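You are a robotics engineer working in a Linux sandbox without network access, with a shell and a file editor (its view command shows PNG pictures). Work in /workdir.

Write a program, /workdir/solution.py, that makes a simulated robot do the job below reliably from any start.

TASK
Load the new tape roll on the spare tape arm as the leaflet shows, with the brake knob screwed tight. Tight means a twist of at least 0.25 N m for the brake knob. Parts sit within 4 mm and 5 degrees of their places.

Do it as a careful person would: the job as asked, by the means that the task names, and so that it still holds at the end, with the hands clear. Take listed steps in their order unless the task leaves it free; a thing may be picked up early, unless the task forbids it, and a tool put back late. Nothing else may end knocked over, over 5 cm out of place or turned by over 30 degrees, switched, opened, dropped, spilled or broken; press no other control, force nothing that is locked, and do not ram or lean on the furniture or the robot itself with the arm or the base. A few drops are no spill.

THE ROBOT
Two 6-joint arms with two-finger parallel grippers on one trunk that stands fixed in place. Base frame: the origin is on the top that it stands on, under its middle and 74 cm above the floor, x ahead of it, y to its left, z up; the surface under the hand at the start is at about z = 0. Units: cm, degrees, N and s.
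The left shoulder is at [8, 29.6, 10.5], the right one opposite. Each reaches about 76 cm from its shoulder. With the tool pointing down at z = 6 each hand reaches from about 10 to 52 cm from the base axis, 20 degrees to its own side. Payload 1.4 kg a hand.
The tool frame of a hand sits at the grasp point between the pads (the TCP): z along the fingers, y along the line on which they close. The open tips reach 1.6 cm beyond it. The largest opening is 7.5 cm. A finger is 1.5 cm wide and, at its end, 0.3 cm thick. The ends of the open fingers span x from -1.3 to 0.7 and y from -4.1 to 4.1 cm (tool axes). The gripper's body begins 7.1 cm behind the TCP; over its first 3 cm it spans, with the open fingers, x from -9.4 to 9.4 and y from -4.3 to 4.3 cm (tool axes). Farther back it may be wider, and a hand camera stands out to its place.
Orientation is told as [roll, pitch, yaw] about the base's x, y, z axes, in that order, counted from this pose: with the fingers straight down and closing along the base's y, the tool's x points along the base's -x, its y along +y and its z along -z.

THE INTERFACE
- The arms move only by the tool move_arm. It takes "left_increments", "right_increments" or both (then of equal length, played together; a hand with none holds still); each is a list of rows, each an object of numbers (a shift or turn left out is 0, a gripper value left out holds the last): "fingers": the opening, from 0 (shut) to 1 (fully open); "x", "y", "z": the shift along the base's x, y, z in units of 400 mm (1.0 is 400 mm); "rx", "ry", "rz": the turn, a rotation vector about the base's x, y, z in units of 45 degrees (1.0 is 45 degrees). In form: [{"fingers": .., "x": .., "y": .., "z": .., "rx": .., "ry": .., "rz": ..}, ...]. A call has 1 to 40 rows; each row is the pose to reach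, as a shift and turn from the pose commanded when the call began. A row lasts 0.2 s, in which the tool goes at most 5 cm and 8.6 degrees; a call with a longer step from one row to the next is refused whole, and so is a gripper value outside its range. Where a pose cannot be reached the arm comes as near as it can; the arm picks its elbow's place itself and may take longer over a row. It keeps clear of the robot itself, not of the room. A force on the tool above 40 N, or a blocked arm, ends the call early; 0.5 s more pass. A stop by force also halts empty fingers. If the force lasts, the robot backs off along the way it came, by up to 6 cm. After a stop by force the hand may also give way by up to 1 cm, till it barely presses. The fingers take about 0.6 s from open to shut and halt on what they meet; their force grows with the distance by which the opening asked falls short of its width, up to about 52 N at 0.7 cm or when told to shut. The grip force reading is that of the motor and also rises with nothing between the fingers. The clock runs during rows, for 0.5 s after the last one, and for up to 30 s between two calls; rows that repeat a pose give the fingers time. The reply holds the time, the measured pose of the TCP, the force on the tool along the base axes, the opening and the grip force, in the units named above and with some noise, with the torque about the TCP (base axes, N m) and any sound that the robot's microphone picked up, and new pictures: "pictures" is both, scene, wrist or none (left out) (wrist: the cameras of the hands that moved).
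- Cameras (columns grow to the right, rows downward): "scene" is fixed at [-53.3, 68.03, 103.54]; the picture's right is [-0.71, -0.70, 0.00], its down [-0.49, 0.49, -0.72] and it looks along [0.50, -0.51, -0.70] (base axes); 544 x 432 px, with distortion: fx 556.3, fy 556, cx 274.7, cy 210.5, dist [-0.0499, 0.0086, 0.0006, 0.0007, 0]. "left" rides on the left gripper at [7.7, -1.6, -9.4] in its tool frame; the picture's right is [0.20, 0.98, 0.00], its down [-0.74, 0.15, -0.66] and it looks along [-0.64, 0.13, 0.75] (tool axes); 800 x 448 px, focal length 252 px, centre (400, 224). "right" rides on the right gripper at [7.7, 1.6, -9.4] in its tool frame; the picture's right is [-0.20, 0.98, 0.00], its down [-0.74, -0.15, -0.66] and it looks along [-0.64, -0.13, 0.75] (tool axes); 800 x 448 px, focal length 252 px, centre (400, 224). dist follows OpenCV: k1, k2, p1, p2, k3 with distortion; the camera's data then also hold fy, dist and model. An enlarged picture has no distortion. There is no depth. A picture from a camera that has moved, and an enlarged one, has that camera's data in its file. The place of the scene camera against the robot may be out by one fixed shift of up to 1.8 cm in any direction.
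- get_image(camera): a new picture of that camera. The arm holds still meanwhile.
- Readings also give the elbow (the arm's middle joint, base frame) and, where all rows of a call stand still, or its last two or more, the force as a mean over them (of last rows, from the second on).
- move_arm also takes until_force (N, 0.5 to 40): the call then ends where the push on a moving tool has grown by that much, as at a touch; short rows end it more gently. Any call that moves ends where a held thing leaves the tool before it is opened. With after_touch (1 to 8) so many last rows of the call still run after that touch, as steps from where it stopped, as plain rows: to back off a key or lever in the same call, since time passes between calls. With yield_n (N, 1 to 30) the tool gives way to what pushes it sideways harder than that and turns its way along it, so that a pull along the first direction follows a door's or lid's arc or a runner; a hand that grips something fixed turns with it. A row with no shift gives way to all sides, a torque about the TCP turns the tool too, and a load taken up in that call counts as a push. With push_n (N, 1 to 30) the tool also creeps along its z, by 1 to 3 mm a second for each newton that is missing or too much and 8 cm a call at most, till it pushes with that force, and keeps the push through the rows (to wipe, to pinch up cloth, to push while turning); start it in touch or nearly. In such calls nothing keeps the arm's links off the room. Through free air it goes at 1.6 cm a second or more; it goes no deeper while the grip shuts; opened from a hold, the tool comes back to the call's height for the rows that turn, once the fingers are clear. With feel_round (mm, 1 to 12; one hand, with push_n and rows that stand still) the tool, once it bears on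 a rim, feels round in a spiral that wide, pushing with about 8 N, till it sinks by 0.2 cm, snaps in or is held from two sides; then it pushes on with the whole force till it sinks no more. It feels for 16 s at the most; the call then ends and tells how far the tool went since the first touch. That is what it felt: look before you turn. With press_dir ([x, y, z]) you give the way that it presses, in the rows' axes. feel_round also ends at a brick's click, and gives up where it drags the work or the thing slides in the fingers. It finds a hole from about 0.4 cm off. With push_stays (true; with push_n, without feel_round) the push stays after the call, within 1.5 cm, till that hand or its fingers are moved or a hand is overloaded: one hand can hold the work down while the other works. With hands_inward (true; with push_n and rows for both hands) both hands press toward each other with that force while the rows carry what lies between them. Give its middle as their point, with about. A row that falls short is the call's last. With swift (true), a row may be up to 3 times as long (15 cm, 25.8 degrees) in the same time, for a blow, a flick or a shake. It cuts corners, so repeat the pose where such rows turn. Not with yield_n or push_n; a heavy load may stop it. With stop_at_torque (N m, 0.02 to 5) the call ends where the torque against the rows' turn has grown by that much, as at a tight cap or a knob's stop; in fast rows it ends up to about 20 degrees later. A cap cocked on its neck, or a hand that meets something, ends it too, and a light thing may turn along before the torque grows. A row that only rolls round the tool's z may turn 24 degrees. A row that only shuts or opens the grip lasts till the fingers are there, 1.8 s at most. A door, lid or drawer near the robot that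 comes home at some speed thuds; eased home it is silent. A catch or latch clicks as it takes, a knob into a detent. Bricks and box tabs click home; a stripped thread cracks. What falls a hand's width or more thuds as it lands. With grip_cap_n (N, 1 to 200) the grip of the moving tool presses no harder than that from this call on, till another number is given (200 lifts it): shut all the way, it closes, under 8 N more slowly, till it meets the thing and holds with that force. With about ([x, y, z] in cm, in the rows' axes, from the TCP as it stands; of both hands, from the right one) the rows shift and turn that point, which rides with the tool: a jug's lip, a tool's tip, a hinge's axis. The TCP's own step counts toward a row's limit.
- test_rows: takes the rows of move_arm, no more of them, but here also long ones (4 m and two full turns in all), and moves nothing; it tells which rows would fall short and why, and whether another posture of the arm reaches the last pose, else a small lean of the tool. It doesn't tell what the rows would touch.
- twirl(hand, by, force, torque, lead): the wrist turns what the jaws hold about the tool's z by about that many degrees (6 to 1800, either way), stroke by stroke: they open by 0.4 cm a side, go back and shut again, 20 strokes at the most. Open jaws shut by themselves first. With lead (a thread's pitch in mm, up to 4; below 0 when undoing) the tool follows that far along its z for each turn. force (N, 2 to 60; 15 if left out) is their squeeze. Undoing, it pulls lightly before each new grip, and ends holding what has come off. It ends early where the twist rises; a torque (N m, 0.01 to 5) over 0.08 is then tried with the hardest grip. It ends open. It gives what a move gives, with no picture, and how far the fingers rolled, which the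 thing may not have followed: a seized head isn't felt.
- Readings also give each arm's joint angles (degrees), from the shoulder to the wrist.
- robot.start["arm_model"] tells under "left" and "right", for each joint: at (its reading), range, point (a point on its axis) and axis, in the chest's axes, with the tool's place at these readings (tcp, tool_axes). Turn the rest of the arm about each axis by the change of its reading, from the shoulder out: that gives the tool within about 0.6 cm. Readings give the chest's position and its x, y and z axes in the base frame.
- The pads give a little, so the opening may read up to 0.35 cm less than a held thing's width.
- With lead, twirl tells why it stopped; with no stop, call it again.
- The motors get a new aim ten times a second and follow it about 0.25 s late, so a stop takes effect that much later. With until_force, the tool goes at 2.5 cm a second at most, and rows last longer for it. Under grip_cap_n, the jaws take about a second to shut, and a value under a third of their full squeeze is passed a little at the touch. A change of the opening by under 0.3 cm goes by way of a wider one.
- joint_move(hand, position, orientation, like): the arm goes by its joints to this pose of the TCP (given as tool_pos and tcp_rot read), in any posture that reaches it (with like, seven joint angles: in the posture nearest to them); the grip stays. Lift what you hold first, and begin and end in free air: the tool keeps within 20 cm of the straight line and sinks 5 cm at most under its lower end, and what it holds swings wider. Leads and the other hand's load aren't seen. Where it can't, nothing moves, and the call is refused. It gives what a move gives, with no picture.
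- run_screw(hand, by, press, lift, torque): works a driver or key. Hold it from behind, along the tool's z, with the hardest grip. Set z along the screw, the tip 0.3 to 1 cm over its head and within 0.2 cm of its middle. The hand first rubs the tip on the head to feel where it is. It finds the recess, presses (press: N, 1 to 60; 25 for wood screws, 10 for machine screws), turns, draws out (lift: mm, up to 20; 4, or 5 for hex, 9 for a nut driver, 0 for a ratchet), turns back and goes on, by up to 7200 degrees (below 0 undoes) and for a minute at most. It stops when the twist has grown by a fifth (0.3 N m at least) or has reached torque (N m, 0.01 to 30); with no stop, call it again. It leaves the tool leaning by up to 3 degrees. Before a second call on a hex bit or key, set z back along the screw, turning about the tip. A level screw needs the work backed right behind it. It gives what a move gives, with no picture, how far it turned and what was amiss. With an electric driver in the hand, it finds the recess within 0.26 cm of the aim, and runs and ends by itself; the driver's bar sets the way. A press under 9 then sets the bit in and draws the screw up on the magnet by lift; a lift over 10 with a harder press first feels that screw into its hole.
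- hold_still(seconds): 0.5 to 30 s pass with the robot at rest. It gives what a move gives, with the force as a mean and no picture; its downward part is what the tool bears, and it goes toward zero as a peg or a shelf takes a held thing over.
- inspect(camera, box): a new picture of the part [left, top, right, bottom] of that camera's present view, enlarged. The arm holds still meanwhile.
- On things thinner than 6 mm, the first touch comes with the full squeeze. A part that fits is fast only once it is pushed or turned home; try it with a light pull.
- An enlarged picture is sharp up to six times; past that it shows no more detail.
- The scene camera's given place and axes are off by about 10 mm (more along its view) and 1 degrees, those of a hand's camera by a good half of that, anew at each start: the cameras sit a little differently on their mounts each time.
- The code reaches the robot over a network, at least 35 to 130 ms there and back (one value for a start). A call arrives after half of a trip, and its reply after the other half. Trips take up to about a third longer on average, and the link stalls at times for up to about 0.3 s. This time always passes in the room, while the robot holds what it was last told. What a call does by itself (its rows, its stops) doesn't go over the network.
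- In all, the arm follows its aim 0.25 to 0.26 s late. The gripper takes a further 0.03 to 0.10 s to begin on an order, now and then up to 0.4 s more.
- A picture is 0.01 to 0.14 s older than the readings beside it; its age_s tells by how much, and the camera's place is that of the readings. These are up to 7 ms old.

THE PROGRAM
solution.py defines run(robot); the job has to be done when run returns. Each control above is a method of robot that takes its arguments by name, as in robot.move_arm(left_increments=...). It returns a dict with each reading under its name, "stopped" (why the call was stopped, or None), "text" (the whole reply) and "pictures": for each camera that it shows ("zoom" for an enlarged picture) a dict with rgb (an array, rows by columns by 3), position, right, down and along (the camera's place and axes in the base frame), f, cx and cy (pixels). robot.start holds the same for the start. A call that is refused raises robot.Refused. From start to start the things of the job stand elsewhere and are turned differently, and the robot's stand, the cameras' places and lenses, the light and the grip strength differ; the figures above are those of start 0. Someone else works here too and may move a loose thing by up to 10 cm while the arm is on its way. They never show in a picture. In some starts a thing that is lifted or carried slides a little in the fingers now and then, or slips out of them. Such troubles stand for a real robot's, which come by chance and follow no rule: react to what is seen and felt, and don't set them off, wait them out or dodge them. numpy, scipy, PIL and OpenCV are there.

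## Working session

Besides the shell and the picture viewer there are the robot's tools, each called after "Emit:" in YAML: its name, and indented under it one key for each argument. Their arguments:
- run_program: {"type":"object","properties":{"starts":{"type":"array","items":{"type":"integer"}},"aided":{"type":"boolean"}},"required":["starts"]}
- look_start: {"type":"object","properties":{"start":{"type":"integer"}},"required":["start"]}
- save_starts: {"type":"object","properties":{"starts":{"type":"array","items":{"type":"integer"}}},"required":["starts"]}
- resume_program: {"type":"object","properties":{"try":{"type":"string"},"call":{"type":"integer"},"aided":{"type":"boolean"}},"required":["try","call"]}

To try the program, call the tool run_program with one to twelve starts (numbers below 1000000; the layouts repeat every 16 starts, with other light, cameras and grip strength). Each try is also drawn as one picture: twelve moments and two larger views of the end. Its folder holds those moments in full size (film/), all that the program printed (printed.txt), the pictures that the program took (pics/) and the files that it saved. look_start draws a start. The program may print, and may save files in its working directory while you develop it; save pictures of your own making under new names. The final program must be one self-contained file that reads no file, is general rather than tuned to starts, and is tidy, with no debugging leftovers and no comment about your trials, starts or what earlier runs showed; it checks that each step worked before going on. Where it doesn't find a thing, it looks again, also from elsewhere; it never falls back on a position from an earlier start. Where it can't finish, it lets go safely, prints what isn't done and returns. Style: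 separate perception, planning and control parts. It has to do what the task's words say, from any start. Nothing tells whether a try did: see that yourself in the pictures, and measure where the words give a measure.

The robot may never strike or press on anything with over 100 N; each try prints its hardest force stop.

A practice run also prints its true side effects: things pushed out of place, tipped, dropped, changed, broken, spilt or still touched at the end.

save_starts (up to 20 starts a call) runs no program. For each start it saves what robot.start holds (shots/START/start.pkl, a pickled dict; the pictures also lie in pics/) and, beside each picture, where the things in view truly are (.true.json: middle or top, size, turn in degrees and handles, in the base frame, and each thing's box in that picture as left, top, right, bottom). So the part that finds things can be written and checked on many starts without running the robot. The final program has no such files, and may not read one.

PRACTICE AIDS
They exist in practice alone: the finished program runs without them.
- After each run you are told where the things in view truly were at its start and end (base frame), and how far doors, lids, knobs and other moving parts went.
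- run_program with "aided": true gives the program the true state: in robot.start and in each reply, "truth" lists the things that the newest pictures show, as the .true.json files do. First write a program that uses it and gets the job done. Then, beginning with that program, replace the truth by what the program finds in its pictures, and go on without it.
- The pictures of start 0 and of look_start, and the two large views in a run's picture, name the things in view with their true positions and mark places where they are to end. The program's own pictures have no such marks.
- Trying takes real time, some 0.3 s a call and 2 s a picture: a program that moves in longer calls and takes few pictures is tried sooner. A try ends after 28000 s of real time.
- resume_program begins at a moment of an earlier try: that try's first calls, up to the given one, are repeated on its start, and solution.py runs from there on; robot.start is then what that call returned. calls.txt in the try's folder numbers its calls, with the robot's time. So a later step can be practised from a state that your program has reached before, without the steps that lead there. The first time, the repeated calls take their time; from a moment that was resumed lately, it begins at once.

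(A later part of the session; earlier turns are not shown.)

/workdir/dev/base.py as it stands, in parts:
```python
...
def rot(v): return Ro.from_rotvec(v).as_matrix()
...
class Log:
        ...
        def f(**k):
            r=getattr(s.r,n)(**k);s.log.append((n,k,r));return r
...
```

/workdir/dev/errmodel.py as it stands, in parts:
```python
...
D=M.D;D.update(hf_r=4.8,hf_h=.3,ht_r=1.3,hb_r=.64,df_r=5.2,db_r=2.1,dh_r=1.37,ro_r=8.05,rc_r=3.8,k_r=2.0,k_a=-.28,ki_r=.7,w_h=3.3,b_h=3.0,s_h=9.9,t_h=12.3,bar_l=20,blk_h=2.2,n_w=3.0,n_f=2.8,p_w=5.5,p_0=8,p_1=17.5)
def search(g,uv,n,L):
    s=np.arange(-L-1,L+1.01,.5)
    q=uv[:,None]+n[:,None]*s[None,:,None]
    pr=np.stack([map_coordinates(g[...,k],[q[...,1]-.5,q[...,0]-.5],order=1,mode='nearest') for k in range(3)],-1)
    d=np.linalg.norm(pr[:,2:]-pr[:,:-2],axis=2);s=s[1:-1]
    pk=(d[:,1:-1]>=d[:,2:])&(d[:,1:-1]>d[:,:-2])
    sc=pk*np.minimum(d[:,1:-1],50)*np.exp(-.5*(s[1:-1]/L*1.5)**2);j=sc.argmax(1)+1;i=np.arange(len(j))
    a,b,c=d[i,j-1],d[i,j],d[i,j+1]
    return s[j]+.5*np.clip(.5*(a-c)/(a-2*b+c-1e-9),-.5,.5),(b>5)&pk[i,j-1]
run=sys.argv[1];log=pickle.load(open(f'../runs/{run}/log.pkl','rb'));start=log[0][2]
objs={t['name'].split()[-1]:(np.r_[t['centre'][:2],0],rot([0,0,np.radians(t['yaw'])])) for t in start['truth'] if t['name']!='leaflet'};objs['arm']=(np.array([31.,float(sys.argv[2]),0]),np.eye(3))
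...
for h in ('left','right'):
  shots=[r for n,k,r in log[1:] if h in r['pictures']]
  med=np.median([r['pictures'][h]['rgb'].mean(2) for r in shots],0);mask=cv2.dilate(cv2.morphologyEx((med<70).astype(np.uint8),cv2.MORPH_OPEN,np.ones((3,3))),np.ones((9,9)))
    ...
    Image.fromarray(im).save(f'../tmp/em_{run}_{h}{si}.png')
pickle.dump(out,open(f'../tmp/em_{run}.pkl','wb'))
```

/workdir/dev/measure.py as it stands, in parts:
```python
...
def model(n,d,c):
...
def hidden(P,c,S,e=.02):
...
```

View /workdir/tmp/a.png

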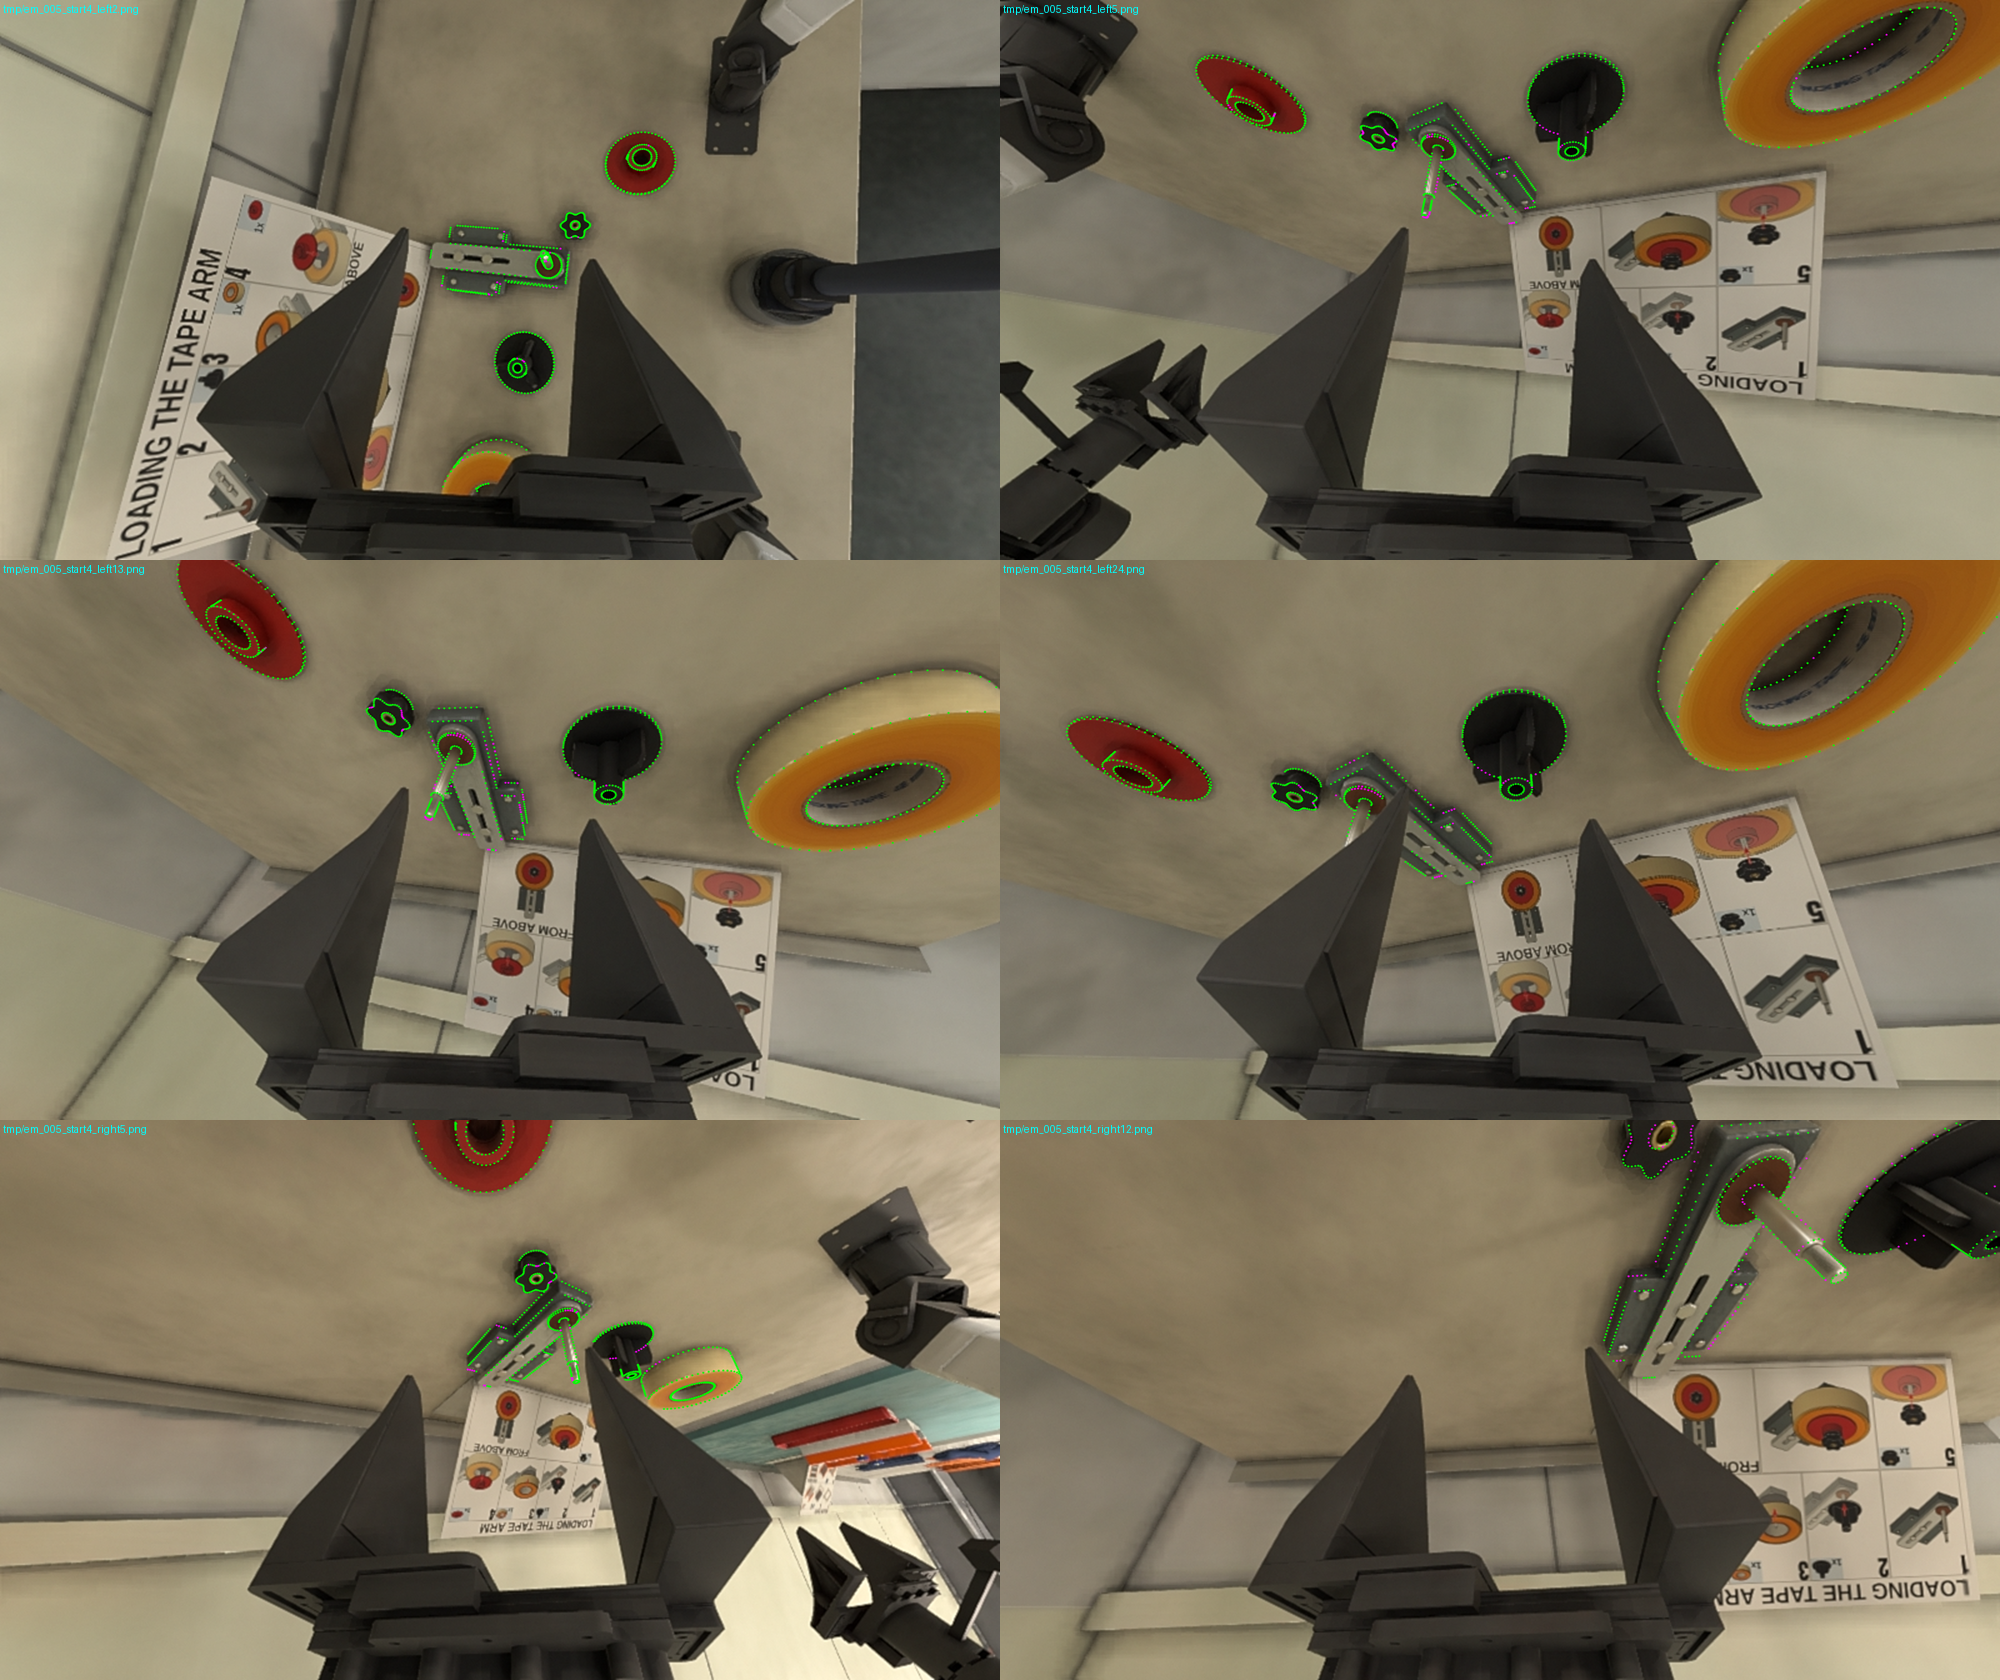

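```bash
cd /workdir; cat > dev/ba.py <<'EOF'
import sys,warnings;warnings.simplefilter('ignore')
from base import *
import cv2
from scipy.ndimage import map_coordinates
import measure as M
from measure import camR,hidden
from PIL import Image
D=M.D;D.update(hf_r=4.8,hf_h=.3,ht_r=1.3,hb_r=.64,df_r=5.2,db_r=2.1,dh_r=1.37,ro_r=8.05,rc_r=3.8,k_r=2.0,k_a=-.28,ki_r=.7,w_h=3.3,b_h=3.0,s_h=9.9,t_h=12.3,bar_l=20,blk_h=2.2,n_w=3.0,n_f=2.8,p_w=5.5,p_0=8,p_1=17.5)
src=open('errmodel.py').read();exec(src[src.index('def search'):src.index('run=sys')])
run=sys.argv[1];out=pickle.load(open(f'../tmp/em_{run}.pkl','rb'));log=pickle.load(open(f'../runs/{run}/log.pkl','rb'));start=log[0][2]
ob0={t['name'].split()[-1]:np.r_[t['centre'][:2],np.radians(t['yaw'])] for t in start['truth'] if t['name']!='leaflet'};ob0['arm']=np.array([31.,0,0]);names=list(ob0)
keys=[k for k in D if not k.startswith('rib') and k not in('kb_h','kh_r','rc_r')]
nk=len(keys);x0=np.r_[[D[k] for k in keys],np.concatenate([ob0[n] for n in names]),[251.6,400,224,0,1]*2];x=x0.copy()
sig=np.r_[[.3]*nk,[.03,.03,.01]*4,.5,.5,.02,[5,5,5,.05,.01]*2]
masks={h:cv2.dilate(cv2.morphologyEx((np.median([o[1]['pictures'][h]['rgb'].mean(2) for o in out if o[0]==h],0)<70).astype(np.uint8),cv2.MORPH_OPEN,np.ones((3,3))),np.ones((9,9))) for h in ('left','right')}
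def proj(K,R,p,X):
    Y=(X-p)@R;u=Y[:,:2]/Y[:,2:];u=u*(1+K[3]*np.minimum((u*u).sum(1),5))[:,None];return u*[K[0],K[0]*K[4]]+K[1:3]
def world(x,p,vis=False):
    d=dict(D);d.update(zip(keys,x));PP=[];TT=[];SS=[]
    for j,n in enumerate(names):
        o=x[nk+3*j:][:3];c,s=np.cos(o[2]),np.sin(o[2]);Q=np.array([[c,-s,0],[s,c,0],[0,0,1]]);t=np.r_[o[:2],0];P,T,S=M.model(n,d,Q.T@(p-t));PP.append(P@Q.T+t);TT.append(T@Q.T);SS.append((t,Q,S))
    P=np.nan_to_num(np.vstack(PP))
    if not vis: return P
    v=np.ones(len(P),bool)
    for t,Q,S in SS: v&=~hidden((P-t)@Q,Q.T@(p-t),S)
    return P,np.nan_to_num(np.vstack(TT)),v
cams=[[o[2],o[3]] for o in out]
for it,L in enumerate((3,3,2.5,2,2,2,1.5,1.5,1.5)):
    A=np.diag(sig**-2.);b=(x-x0)/sig**2;back=[];med=[]
    for o,cam in zip(out,cams):
        h=o[0];R,p=cam;ki=len(x)-(10 if h=='left' else 5);K=x[ki:ki+5]
        img=cv2.GaussianBlur(o[1]['pictures'][h]['rgb'].astype(np.float32),(0,0),.6)
        P,T,v=world(x,p,True);v&=(P-p)@R[:,2]>3;uv=proj(K,R,p,P);t2=proj(K,R,p,P+T*.01)-uv;nn=t2[:,::-1]*[1,-1];nn/=np.linalg.norm(nn,axis=1)[:,None]+1e-9
        q=uv.astype(int);v&=(q>=3).all(1)&(q<[797,445]).all(1);q[~v]=0;v&=masks[h][q[:,1],q[:,0]]==0
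        i=np.flatnonzero(v);s,ok=search(img,uv[i],nn[i],L);i=i[ok];s=s[ok];n=nn[i];r=-s;f=lambda K,R,p,P:((proj(K,R,p,P)-uv[i])*n).sum(1)/1e-5
        Jc=np.array([f(K,rot(e[:3])@R,p+e[3:],P[i]) for e in np.eye(6)*1e-5]).T
        J=np.zeros((len(i),len(x)))
        for a in list(range(nk+15))+list(range(ki,ki+5)):
            y=x.copy();y[a]+=1e-5;J[:,a]=f(y[ki:ki+5],R,p,world(y,p)[i] if a<nk+15 else P[i])
        w=1/(1+(r/(L/3))**2);C=np.linalg.inv(Jc.T@(Jc*w[:,None])+np.eye(6)*.1);B=Jc.T@(J*w[:,None]);g=Jc.T@(w*r)
        A+=J.T@(J*w[:,None])-B.T@C@B;b+=J.T@(w*r)-B.T@C@g;back.append((C,B,g));med.append(np.median(abs(r)))
    dx=-np.linalg.solve(A,b);dx*=1.5;x+=dx
    for cam,(C,B,g) in zip(cams,back):
        e=-C@(1.5*g+B@dx);cam[0]=rot(e[:3])@cam[0];cam[1]=cam[1]+e[3:]
    print(L,np.mean(med),x[-10:],x[-13:-10],flush=True)
print({k:round(float(v),2) for k,v in zip(keys,x)});print((x-x0)[nk:nk+15])
pickle.dump([(o[0],o[1],c[0],c[1])+o[4:] for o,c in zip(out,cams)],open(f'../tmp/em_{run}.pkl','wb'))
EOF
cd dev; export OMP_NUM_THREADS=1 OPENBLAS_NUM_THREADS=1; time (python3 ba.py 005_start4 > ../tmp/e4.txt & python3 ba.py 005_start15 > ../tmp/e15.txt; wait); cat ../tmp/e4.txt ../tmp/e15.txt
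```

```text
3 0.4560139064977799 [251.95  400.159 223.578   0.001   0.999 252.219 399.928 223.817   0.001   0.999] [30.985 -0.034  0.002]
3 0.38858774544981617 [251.642 399.876 223.643   0.001   0.999 251.905 399.684 224.28    0.      0.998] [31.005 -0.038  0.002]
2.5 0.35210925006928545 [251.509 399.774 223.522   0.001   0.999 251.201 399.491 224.173  -0.      0.998] [31.013 -0.039  0.002]
2 0.3230631282553077 [251.473 399.778 223.443   0.      0.999 250.823 399.441 223.895  -0.001   0.999] [31.016 -0.04   0.002]
2 0.30793537056694426 [251.517 399.812 223.44    0.      1.    250.897 399.497 223.91   -0.001   0.999] [31.017 -0.04   0.002]
2 0.3023660731812318 [251.456 399.83  223.432   0.001   1.    250.995 399.589 223.913  -0.001   0.999] [31.015 -0.042  0.002]
1.5 0.2905604342619578 [251.315 399.897 223.416   0.      1.    250.88  399.582 223.97   -0.001   0.999] [31.017 -0.044  0.002]
1.5 0.27994283363223077 [251.248 399.928 223.398   0.      1.    250.78  399.585 223.965  -0.001   0.999] [31.018 -0.044  0.002]
1.5 0.2780596266190211 [251.214 399.946 223.402   0.      1.    250.717 399.599 223.958  -0.001   0.999] [31.019 -0.045  0.002]
{'hf_r': 4.82, 'hf_h': 0.05, 'ht_r': 1.29, 'hb_r': 0.61, 'ht_h': 6.44, 'df_r': 5.21, 'df_h': 0.15, 'db_r': 2.1, 'dh_r': 1.33, 'db_h': 1.85, 'ro_r': 8.09, 'ri_r': 3.8, 'ro_h': 4.67, 'kb_r': 1.9, 'k_h': 2.19, 'k_r': 1.99, 'k_a': -0.25, 'ki_r': 0.72, 'w_r': 2.01, 'w_h': 2.85, 'b_h': 2.71, 's_r': 0.59, 's_h': 9.81, 't_r': 0.4, 't_h': 11.99, 'bar_w': 2.14, 'bar_l': 20.0, 'blk_h': 1.74, 'n_w': 2.92, 'n_f': 2.74, 'p_w': 5.4, 'p_0': 8.34, 'p_1': 16.95}
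[-0.007  0.001  0.    -0.002  0.014  0.    -0.022  0.009 -0.     0.031 -0.025  0.001  0.019 -0.045  0.002]
3 0.46466613590988953 [252.111 400.179 224.245   0.001   0.999 251.455 399.727 223.883  -0.      0.999] [30.985 -0.031  0.003]
3 0.3892662990333823 [251.519 400.123 224.051   0.001   1.    250.921 399.946 223.897  -0.      0.999] [31.016 -0.039  0.003]
2.5 0.3523240763383607 [251.372 400.079 223.931   0.      1.    250.941 399.972 224.004  -0.      0.999] [31.031 -0.035  0.004]
2 0.3186767212425669 [251.398 400.205 223.927   0.      1.    250.944 399.994 224.111  -0.001   0.999] [31.035 -0.036  0.003]
2 0.30195337496697905 [251.426 400.259 223.913   0.      1.    250.96  400.003 224.131  -0.001   0.999] [31.037 -0.036  0.003]
2 0.29729823892315227 [251.458 400.273 223.894   0.      1.    250.976 400.02  224.152  -0.001   0.999] [31.038 -0.036  0.003]
1.5 0.28661221178869406 [251.498 400.264 223.858   0.      1.    251.079 400.06  224.182  -0.001   0.999] [31.04  -0.039  0.003]
1.5 0.2768647812306881 [251.53  400.246 223.813   0.      1.    251.084 400.07  224.204  -0.001   0.999] [31.042 -0.039  0.003]
1.5 0.27443760943909484 [251.547 400.23  223.796   0.      1.    251.089 400.069 224.228  -0.001   0.999] [31.043 -0.039  0.003]
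{'hf_r': 4.83, 'hf_h': 0.03, 'ht_r': 1.31, 'hb_r': 0.62, 'ht_h': 6.4, 'df_r': 5.23, 'df_h': 0.05, 'db_r': 2.1, 'dh_r': 1.32, 'db_h': 1.83, 'ro_r': 8.12, 'ri_r': 3.78, 'ro_h': 4.63, 'kb_r': 1.93, 'k_h': 2.14, 'k_r': 2.0, 'k_a': -0.25, 'ki_r': 0.72, 'w_r': 2.02, 'w_h': 2.84, 'b_h': 2.67, 's_r': 0.59, 's_h': 9.78, 't_r': 0.39, 't_h': 11.96, 'bar_w': 2.14, 'bar_l': 20.06, 'blk_h': 1.69, 'n_w': 2.95, 'n_f': 2.73, 'p_w': 5.43, 'p_0': 8.36, 'p_1': 17.0}
[-0.058 -0.012  0.     0.038  0.095  0.    -0.015 -0.044 -0.     0.035 -0.038 -0.002  0.043 -0.039  0.003]
real	1m22.505s
user	2m27.022s
sys	0m13.173s
```

```bash
cd /workdir/dev; sed -i 's/    if 0:/    if 1:/' errfit.py; python3 errfit.py 005_start4 005_start15 | cut -c1-250 | awk 'NR<=80 || /^005|^    /'
```

```text
005_start4 left off+mount chi 14.57 rms [0.32 0.34 0.18 0.39 0.34 0.16]
     [ 1.64 -0.54  0.79 -2.95  1.59  2.54] [-0.25 -0.88 -0.06  0.23 -0.4   0.15] [] [] [] []
005_start4 left +flex chi 14.27 rms [0.4  0.31 0.24 0.38 0.46 0.22]
     [ 1.44 -2.36 -1.68 -2.03  1.33  2.63] [-0.66 -0.34  0.11 -0.09 -0.56  0.86] [ 0.18  0.33  0.54  2.12 -1.38] [] [] []
005_start4 left +flex+dir chi 13.85 rms [0.43 0.37 0.24 0.35 0.48 0.18]
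     [ 1.7  -2.4  -2.73 -2.37  1.73  2.75] [-0.48 -0.38 -0.    0.02 -0.51  0.7 ] [ 0.23  0.54  0.81  1.84 -1.24] [-0.01 -0.04  0.15 -0.16 -0.16  0.12] [] []
005_start4 left +flex+dir+sign chi 14.02 rms [0.47 0.42 0.31 0.37 0.47 0.22]
     [ 1.46 -2.24 -2.33 -2.13  1.31  2.64] [-0.81 -0.22  0.11 -0.06 -0.55  0.91] [ 0.21  0.45  0.66  3.79 -0.01] [-0.03  0.    0.13 -0.18 -0.11  0.09] [-0.25 -0.26  0.17 -0.32 -0.35] []
005_start4 left +base+gain chi 11.21 rms [0.34 0.32 0.24 0.12 0.19 0.2 ]
     [ 0.37 -0.37  3.06 -2.69  0.57  1.99] [-0.12 -0.59 -0.24  0.06 -0.15  0.25] [ 0.05 -0.43 -0.07  0.06  0.04] [-0.16 -0.11 -0.19 -0.15  0.03 -0.15] [-0.04  0.34 -0.29 -0.14 -0.33] [ 0.45 -1.75  0.46  1.51  1.4   1.87 -0.67 -0.07]
[-49.9  -5.1  67.9  83.   52.5 111.4] [-0. -0.  0.  0.  0.  0.] [ 0.    4.11  4.87  0.94  0.42 -0.04] [-0.8   1.04  0.2   0.72 -0.08 -2.62]
[-15.4  -5.   68.9  82.8  51.4 111.7] [ 1.  0.  0. -0. -1.  0.] [ 0.    4.16  4.91  0.92  0.43 -0.03] [-0.69  0.32  0.6   0.47 -0.14 -1.63]
[ 19.7  -4.8  67.7  83.4  51.6 111.7] [ 1.  0. -1.  0.  0.  0.] [ 0.    4.14  4.86  0.93  0.42 -0.03] [-0.61  0.48 -0.01  0.14 -0.51 -0.69]
[ 49.8  -5.1  67.9  83.7  51.6 111.5] [ 1. -0.  0.  0.  0. -0.] [ 0.    4.09  4.85  0.92  0.43 -0.03] [-0.47 -0.4   0.89 -0.98 -0.79  0.04]
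[ 49.9 -29.6  94.4  82.4  79.4  60.2] [ 0. -1.  1. -1.  1. -1.] [ 0.    0.75  4.97  0.93  0.18 -0.06] [ 0.83  0.29 -0.26 -0.38  0.42  1.01]
[ 40.  -29.7  99.6  82.4  89.4   0.3] [-1. -0.  1.  0.  1. -1.] [ 0.    0.86  5.09  0.77  0.01 -0.  ] [ 0.14  0.54 -0.51  0.32  0.02  0.26]
[ 39.9 -30.1 100.1  82.4 109.3 -59.6] [-0. -0.  0.  0.  1. -1.] [ 0.    0.82  5.11  0.79 -0.28  0.06] [-0.75  0.62 -0.79  0.28 -0.57 -0.54]
[  59.9  -10.2   80.5   82.6  129.7 -109.4] [ 1.  1. -1.  0.  1. -1.] [ 0.    3.6   5.12  0.78 -0.46  0.02] [-0.28  0.3  -0.24 -0.04 -0.13 -0.19]
[46.9 23.9 64.2 83.9 93.1 20.7] [-1.  1. -1.  1. -1.  1.] [ 0.    8.69  5.23  0.23 -0.    0.  ] [-0.49 -1.37  2.08 -1.07 -0.16 -0.14]
[ 59.2  -9.4  97.7  72.2  80.5 -19.5] [ 1. -1.  1. -1. -1. -1.] [ 0.    4.17  5.56  0.56  0.08 -0.  ] [ 0.39 -0.05 -0.09 -0.25  0.4   0.45]
[ 34.4  -9.3  95.   80.4  86.7 -11. ] [-1.  0. -1.  1.  1.  1.] [ 0.    3.95  5.33  0.39  0.02 -0.  ] [-0.05  0.09 -0.13  0.13 -0.02 -0.07]
[ 39.  -23.6 106.6  79.   91.   54.1] [ 1. -1.  1. -1.  1.  1.] [ 0.    1.99  5.41  0.55  0.07 -0.02] [-0.16  0.04 -0.01  0.15 -0.29 -0.11]
[ 25.9  -3.5  93.4  73.   83.1 -21.3] [-1.  1. -1. -1. -1. -1.] [0.   5.01 5.54 0.49 0.05 0.  ] [-0.26 -0.28  0.51 -0.15  0.39 -0.53]
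[ 46.3 -11.   94.5  80.7  88.4  25.4] [ 1. -1.  1.  1.  1.  1.] [ 0.    3.7   5.33  0.46  0.06 -0.01] [ 0.15 -0.19  0.36 -0.05 -0.08  0.22]
[ 38.  -25.7 104.9  76.6  99.5  20.5] [-1. -1.  1. -1.  1. -1.] [ 0.    1.71  5.41  0.69 -0.07 -0.  ] [-0.15  0.25 -0.27  0.51 -0.13 -0.05]
[ 46.8 -29.1 109.7  76.   98.8  -6.9] [ 1. -1.  1. -0. -0. -1.] [ 0.    1.28  5.43  0.66 -0.11  0.02] [ 0.45  0.67 -0.84  0.79  0.11  0.62]
[ 63.8  -8.3  96.1  74.7  82.1 -23.1] [ 1.  1. -1. -1. -1. -1.] [ 0.    4.27  5.5   0.5   0.05 -0.  ] [ 0.11  0.04 -0.12 -0.76  0.16  0.14]
[ 65.3   5.9  82.4  69.6  85.9 -42.8] [ 1.  1. -1. -1.  1. -1.] [ 0.    6.54  5.66  0.65 -0.02  0.02] [ 0.17 -0.32  0.26 -0.45  0.1   0.38]
[ 58.4  -8.4  97.9  82.4  86.8 -23. ] [-1. -1.  1.  1.  0.  1.] [ 0.    4.02  5.27  0.23 -0.    0.  ] [ 0.4  -0.04 -0.09 -0.37 -0.23  0.48]
[31.8  0.  91.5 70.1 93.9  3.5] [-1.  1. -1. -1.  1.  1.] [ 0.    5.6   5.6   0.52 -0.04  0.  ] [-0.16 -0.13  0.44  0.07 -0.05 -0.12]
[63.7  4.2 80.4 78.7 88.3 -7.1] [ 1.  1. -1.  1. -1. -1.] [0.   6.01 5.38 0.47 0.01 0.  ] [ 0.12 -0.22  0.2  -0.41  0.21  0.26]
[65.8 -4.5 96.6 80.6 87.3  6.2] [ 1. -1.  1.  1. -0.  1.] [ 0.    4.62  5.29  0.2   0.04 -0.01] [ 0.45 -0.06 -0.2  -0.3   0.06  0.6 ]
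[ 56.3 -20.4 107.2  73.8  88.1  -3.6] [-1. -1.  1. -1.  0. -1.] [ 0.    2.54  5.52  0.55  0.02 -0.  ] [ 0.68  0.35 -0.56  0.22  0.23  0.85]
[ 53.5  15.9  66.7  83.4  89.  -19.9] [-1.  1. -1.  1.  0. -1.] [ 0.    7.59  5.25  0.4  -0.02  0.01] [-0.11 -0.99  1.47 -1.   -0.1  -0.1 ]
[30.6 -8.4 99.6 80.1 89.1 -9.4] [-1. -1.  1. -1.  0.  1.] [ 0.    4.07  5.31  0.24 -0.01  0.  ] [-0.07 -0.46  0.69 -0.5   0.08 -0.18]
[63.3  3.6 83.1 76.1 91.9 57.1] [ 1.  1. -1. -1.  1.  1.] [ 0.    6.04  5.5   0.53  0.06 -0.02] [ 0.12 -0.2   0.21 -0.31  0.    0.31]
[56.   5.7 88.  78.5 90.3 -0.4] [-1.  1.  1.  1. -1. -1.] [ 0.    6.18  5.33  0.21 -0.    0.  ] [ 0.   -0.28  0.47 -0.3  -0.19 -0.13]
[ 53.4   9.5  82.   74.2  94.3 -23.2] [-1.  1. -1. -1.  1. -1.] [ 0.    6.9   5.49  0.41 -0.09  0.02] [ 0.06 -0.58  0.65 -0.46 -0.12  0.12]
[66.3  5.3 86.6 84.1 91.5 15.3] [ 1. -1.  1.  1. -1.  1.] [0.   5.98 5.19 0.11 0.01 0.  ] [ 0.32 -0.26  0.06 -0.43 -0.03  0.51]
[ 25.7  -8.8 101.3  76.5  91.8  65.5] [-1. -1.  1. -1.  0.  1.] [ 0.    4.16  5.46  0.37  0.07 -0.02] [-0.35 -0.21  0.4   0.13 -0.09 -0.42]
005_start4 right off+mount chi 9.31 rms [0.27 0.17 0.17 0.14 0.2  0.16]
     [-1.3   0.83 -0.7   2.3  -1.7  -3.12] [ 0.91  0.36 -0.63  0.19  0.04  0.06] [] [] [] []
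005_start4 right +flex chi 9.61 rms [0.28 0.21 0.16 0.13 0.19 0.14]
     [-1.31  0.65 -0.56  2.11 -1.67 -3.1 ] [ 0.97  0.51 -0.68  0.15  0.05  0.1 ] [ 0.01 -0.02  0.4   0.7   1.3 ] [] [] []
005_start4 right +flex+dir chi 8.55 rms [0.27 0.23 0.13 0.16 0.19 0.16]
     [-1.49  0.75  0.03  2.21 -1.92 -3.18] [ 1.1   0.21 -0.66  0.22  0.08  0.07] [ 0.04 -0.14  0.2   0.17  1.09] [-0.15 -0.04  0.04 -0.02 -0.06 -0.07] [] []
005_start4 right +flex+dir+sign chi 8.63 rms [0.26 0.24 0.12 0.15 0.18 0.15]
     [-1.45  0.63 -0.31  2.76 -1.87 -3.17] [ 1.05  0.21 -0.66  0.19  0.07  0.11] [ 0.04 -0.07  0.23  0.73  0.34] [-0.11 -0.07  0.05 -0.   -0.05 -0.05] [ 0.07 -0.03 -0.51 -0.21  0.08] []
005_start4 right +base+gain chi 8.43 rms [0.3  0.24 0.13 0.15 0.15 0.14]
     [-1.49  0.32 -1.42  2.48 -1.96 -3.21] [ 1.04  0.32 -0.71  0.18  0.11 -0.03] [0.02 0.23 0.35 0.58 0.2 ] [-0.1  -0.07  0.16  0.01 -0.05 -0.06] [ 0.04 -0.16 -0.59 -0.11  0.22] [-0.2   0.19 -0.08 -0.04 -0.92 -0.26  0.04  0.1 ]
[-49.8  -5.1  68.   83.   52.5 111.5] [-0. -0.  0.  0.  0.  0.] [ 0.    4.11  4.87  0.94  0.42 -0.03] [ 0.56 -0.63  1.58 -1.54 -0.7   1.31]
[-15.   -5.3  68.4  82.6  52.1 112.6] [ 1. -0.  0. -0. -0.  1.] [ 0.    4.1   4.89  0.94  0.42 -0.03] [ 0.21 -0.21  0.48 -0.84 -0.37  0.75]
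[ 20.   -5.3  68.6  82.4  52.1 112.5] [ 1.  0.  0. -0.  0. -0.] [ 0.    4.11  4.9   0.94  0.42 -0.03] [ 0.16 -0.5   0.7  -0.53  0.11  0.13]
[ 49.9  -5.   68.   83.1  52.2 112. ] [ 1.  0. -0.  0.  0. -0.] [ 0.    4.13  4.87  0.94  0.42 -0.03] [-0.53 -1.31  2.29 -0.58 -0.25 -0.87]
[ 50.  -29.6  94.6  83.4  79.4  60.4] [ 0. -1.  1.  0.  1. -1.] [ 0.    0.74  4.96  0.9   0.18 -0.05] [-1.27 -0.48  0.64 -0.08 -0.83 -1.24]
[ 39.8 -29.8  99.8  83.4  89.4   0.1] [-1. -0.  1.  0.  1. -1.] [ 0.    0.82  5.07  0.75  0.01 -0.  ] [-0.62 -0.13  0.35 -0.28 -0.52 -0.51]
[ 40.  -29.8  99.7  83.6 109.9 -59.4] [ 0.  0. -0.  0.  1. -1.] [ 0.    0.82  5.07  0.76 -0.29  0.06] [ 0.3  -0.48  0.8  -0.42  0.11  0.33]
[  59.7  -10.2   80.7   82.8  129.5 -109.9] [ 1.  1. -1. -0.  1. -1.] [ 0.    3.6   5.12  0.77 -0.46  0.02] [ 1.15 -1.43  2.85 -1.48  0.99  0.92]
[ 48.6  23.6  64.2  83.2  86.9 -21.1] [-1.  1. -1.  0. -1.  1.] [0.   8.68 5.25 0.26 0.   0.  ] [-0.01  0.21 -0.74  0.54  0.36  0.43]
[64.7 -9.3 98.  71.5 99.3 19.3] [ 1. -1.  1. -1.  1.  1.] [ 0.    4.2   5.58  0.56 -0.07  0.  ] [-0.08 -0.44  0.65 -0.47 -0.03 -0.24]
[34.3 -9.3 94.  80.7 92.9 10.7] [-1.  0. -1.  1. -1. -1.] [ 0.    3.95  5.32  0.41 -0.02  0.  ] [-0.02  0.18  0.11 -0.29 -0.15 -0.05]
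[ 57.4 -23.6 106.7  79.   88.8 -54.1] [ 1. -1.  1. -1. -1. -1.] [ 0.    1.99  5.41  0.55 -0.06  0.02] [-0.72 -0.27  0.38  0.23 -0.3  -0.77]
[28.1 -3.5 93.6 72.8 97.  21.3] [-1.  1. -1. -1.  1.  1.] [ 0.    5.02  5.54  0.49 -0.05  0.  ] [ 0.28  0.35 -0.29 -0.18 -0.21  0.28]
[ 57.  -10.2  93.9  80.8  91.7 -25.2] [ 1. -1.  0.  1. -1. -1.] [ 0.    3.82  5.33  0.45 -0.06  0.01] [ 0.2  -0.19  0.41 -0.08  0.32  0.15]
[ 30.  -25.8 104.7  77.   81.  -20.1] [-1. -1.  1. -1. -1.  1.] [0.   1.68 5.4  0.68 0.07 0.  ] [-0.31  0.27 -0.17  0.1  -0.25 -0.23]
[ 27.5 -28.9 109.4  76.2  81.1   6.3] [-1. -1.  1. -0.  0.  1.] [ 0.    1.3   5.43  0.65  0.11 -0.02] [-0.53  0.23  0.07 -0.26 -0.39 -0.37]
[66.5 -8.  96.3 73.9 97.9 23.6] [ 1.  1. -1. -1.  1.  1.] [ 0.    4.33  5.52  0.51 -0.05 -0.  ] [-0.02 -0.28  0.86 -0.35  0.08 -0.19]
[59.3  5.6 82.8 69.3 94.1 43. ] [-1.  1. -1. -1. -1.  1.] [ 0.    6.5   5.67  0.66  0.02 -0.02] [ 0.26 -0.46  0.76 -0.49  0.3  -0.01]
[53.6 -7.9 98.1 82.  93.2 22.2] [-1. -1.  1.  1. -0. -1.] [ 0.    4.1   5.27  0.22 -0.   -0.  ] [-0.14  0.23 -0.18 -0.07  0.27 -0.25]
[28.2  0.  91.2 70.5 86.  -3.7] [-1.  1. -1. -1. -1. -1.] [ 0.    5.59  5.59  0.52  0.04 -0.  ] [ 0.27  0.48 -0.57  0.2   0.01  0.29]
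[64.   4.7 79.5 79.2 91.8  7.5] [ 1.  1. -1.  1.  1.  1.] [ 0.    6.07  5.37  0.47 -0.01 -0.  ] [ 0.1  -0.31  0.51 -0.05  0.15  0.02]
[73.  -4.6 96.7 80.7 92.9 -6.5] [ 1. -1.  1.  1.  1. -1.] [ 0.    4.6   5.29  0.2  -0.05  0.01] [-0.   -0.03  0.12  0.27  0.24 -0.02]
[ 56.6 -21.  108.   73.7  91.6   3.4] [-1. -1.  1. -1. -1.  1.] [ 0.    2.46  5.52  0.55 -0.01  0.  ] [-0.7   0.02  0.03  0.13 -0.42 -0.76]
[49.9 15.9 67.5 82.4 91.2 20.3] [-1.  1. -1.  1. -0.  1.] [ 0.    7.62  5.28  0.41  0.02 -0.01] [ 0.28 -0.31  0.49 -0.61  0.25  0.1 ]
[30.  -8.5 99.5 80.4 91.4  9.3] [-1. -1.  1. -1.  0. -1.] [ 0.    4.05  5.31  0.24 -0.   -0.  ] [-0.01  0.43 -0.5  -0.08 -0.1  -0.01]
[ 73.7   4.6  81.4  76.7  88.  -57. ] [ 1.  1. -1. -1. -1. -1.] [ 0.    6.17  5.48  0.53 -0.06  0.02] [ 0.35 -0.67  1.33 -0.11  0.49  0.05]
[56.1  5.8 87.9 78.8 89.8 -0.2] [-1.  1.  1.  1.  1.  1.] [ 0.    6.19  5.32  0.21  0.   -0.  ] [ 0.    0.11 -0.19 -0.    0.22  0.  ]
[42.6  9.7 81.8 74.4 85.5 23.3] [-1.  1. -1. -1. -1.  1.] [ 0.    6.92  5.48  0.4   0.09 -0.02] [ 0.2   0.13 -0.25  0.09  0.22  0.17]
[ 70.    5.1  87.   84.   88.7 -15.3] [ 1. -1.  1.  1.  1. -1.] [ 0.    5.95  5.19  0.1  -0.01 -0.  ] [-0.04 -0.12  0.15  0.05  0.39  0.02]
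[ 41.4  -8.6 101.7  76.1  88.6 -65.8] [-1. -1.  1. -1. -0. -1.] [ 0.    4.19  5.47  0.36 -0.07  0.02] [ 0.13  0.29 -0.41  0.33  0.26  0.05]
005_start15 left off+mount chi 21.28 rms [0.52 0.53 0.27 0.64 0.43 0.25]
     [ 1.48 -0.93  1.85 -4.3  -1.12  0.01] [ 0.05 -0.43  0.25  0.69 -0.03 -0.53] [] [] [] []
005_start15 left +flex chi 20.34 rms [0.56 0.41 0.31 0.57 0.47 0.31]
     [ 1.34 -2.36  0.38 -4.53 -1.41  0.02] [-0.19  0.35  0.33  0.41 -0.09 -0.32] [ 0.13  0.3   0.8   2.31 -1.58] [] [] []
005_start15 left +flex+dir chi 20.61 rms [0.58 0.5  0.23 0.6  0.47 0.27]
     [ 1.67 -2.19 -0.4  -3.6  -0.86  0.31] [ 0.12 -0.1   0.29  0.42 -0.06 -0.2 ] [ 0.16  0.36  0.09  0.61 -1.07] [-0.01  0.09  0.17 -0.07 -0.26  0.05] [] []
005_start15 left +flex+dir+sign chi 20.12 rms [0.64 0.49 0.3  0.58 0.48 0.31]
     [ 1.61 -2.28  0.39 -4.18 -1.11  0.27] [-0.12  0.27  0.29  0.37 -0.06 -0.42] [ 0.17  0.33  0.31  2.17 -0.14] [-0.02  0.09  0.12 -0.09 -0.24  0.04] [-0.25  0.04 -0.24 -0.19 -0.22] []
005_start15 left +base+gain chi 17.39 rms [0.54 0.34 0.28 0.14 0.26 0.29]
     [-0.26 -1.05  3.24 -2.76 -2.65 -0.76] [ 0.32 -0.39  0.06  0.6   0.4   0.02] [ 0.16 -0.53  0.3  -1.15 -0.03] [-0.2  -0.19 -0.19 -0.19 -0.   -0.18] [-0.12  0.36 -0.4  -0.22 -0.01] [ 0.91 -2.07  0.65  1.16  1.79  2.67 -1.92 -0.07]
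005_start15 right off+mount chi 9.44 rms [0.18 0.24 0.2  0.3  0.25 0.19]
     [ 0.62 -1.32  3.55 -4.05 -1.01  0.94] [ 0.24  0.18 -0.39 -0.17  0.07 -1.48] [] [] [] []
005_start15 right +flex chi 7.92 rms [0.28 0.27 0.19 0.25 0.33 0.15]
     [ 0.48 -2.49  2.74 -3.21 -0.99  0.82] [ 0.25  0.41 -0.42 -0.23  0.19 -0.95] [ 0.17 -0.02  0.53  1.29  1.06] [] [] []
005_start15 right +flex+dir chi 7.68 rms [0.28 0.25 0.19 0.25 0.34 0.16]
     [ 0.41 -2.25  2.56 -2.92 -1.01  0.76] [ 0.22  0.32 -0.43 -0.18  0.19 -0.87] [ 0.14 -0.05  0.51  1.17  0.77] [ 0.03 -0.02 -0.03  0.02 -0.1  -0.07] [] []
005_start15 right +flex+dir+sign chi 7.66 rms [0.28 0.24 0.17 0.24 0.35 0.15]
     [ 0.45 -2.    2.3  -3.09 -0.94  0.8 ] [ 0.15  0.26 -0.43 -0.18  0.18 -0.86] [ 0.14 -0.05  0.44  0.71 -0.01] [ 0.02  0.01 -0.02  0.01 -0.1  -0.06] [-0.22  0.26  0.23  0.08  0.16] []
005_start15 right +base+gain chi 7.26 rms [0.29 0.17 0.14 0.08 0.11 0.12]
     [-0.01 -0.95  2.15 -3.41 -1.31  0.7 ] [-0.06  0.45 -0.31 -0.33 -0.05 -0.8 ] [ 0.11 -0.    0.72  0.34 -0.38] [-0.09 -0.04 -0.08 -0.03 -0.14 -0.  ] [-0.11  0.24  0.21  0.14  0.11] [ 0.26 -1.31  0.28  0.4   0.31  1.23  0.15 -0.12]
```

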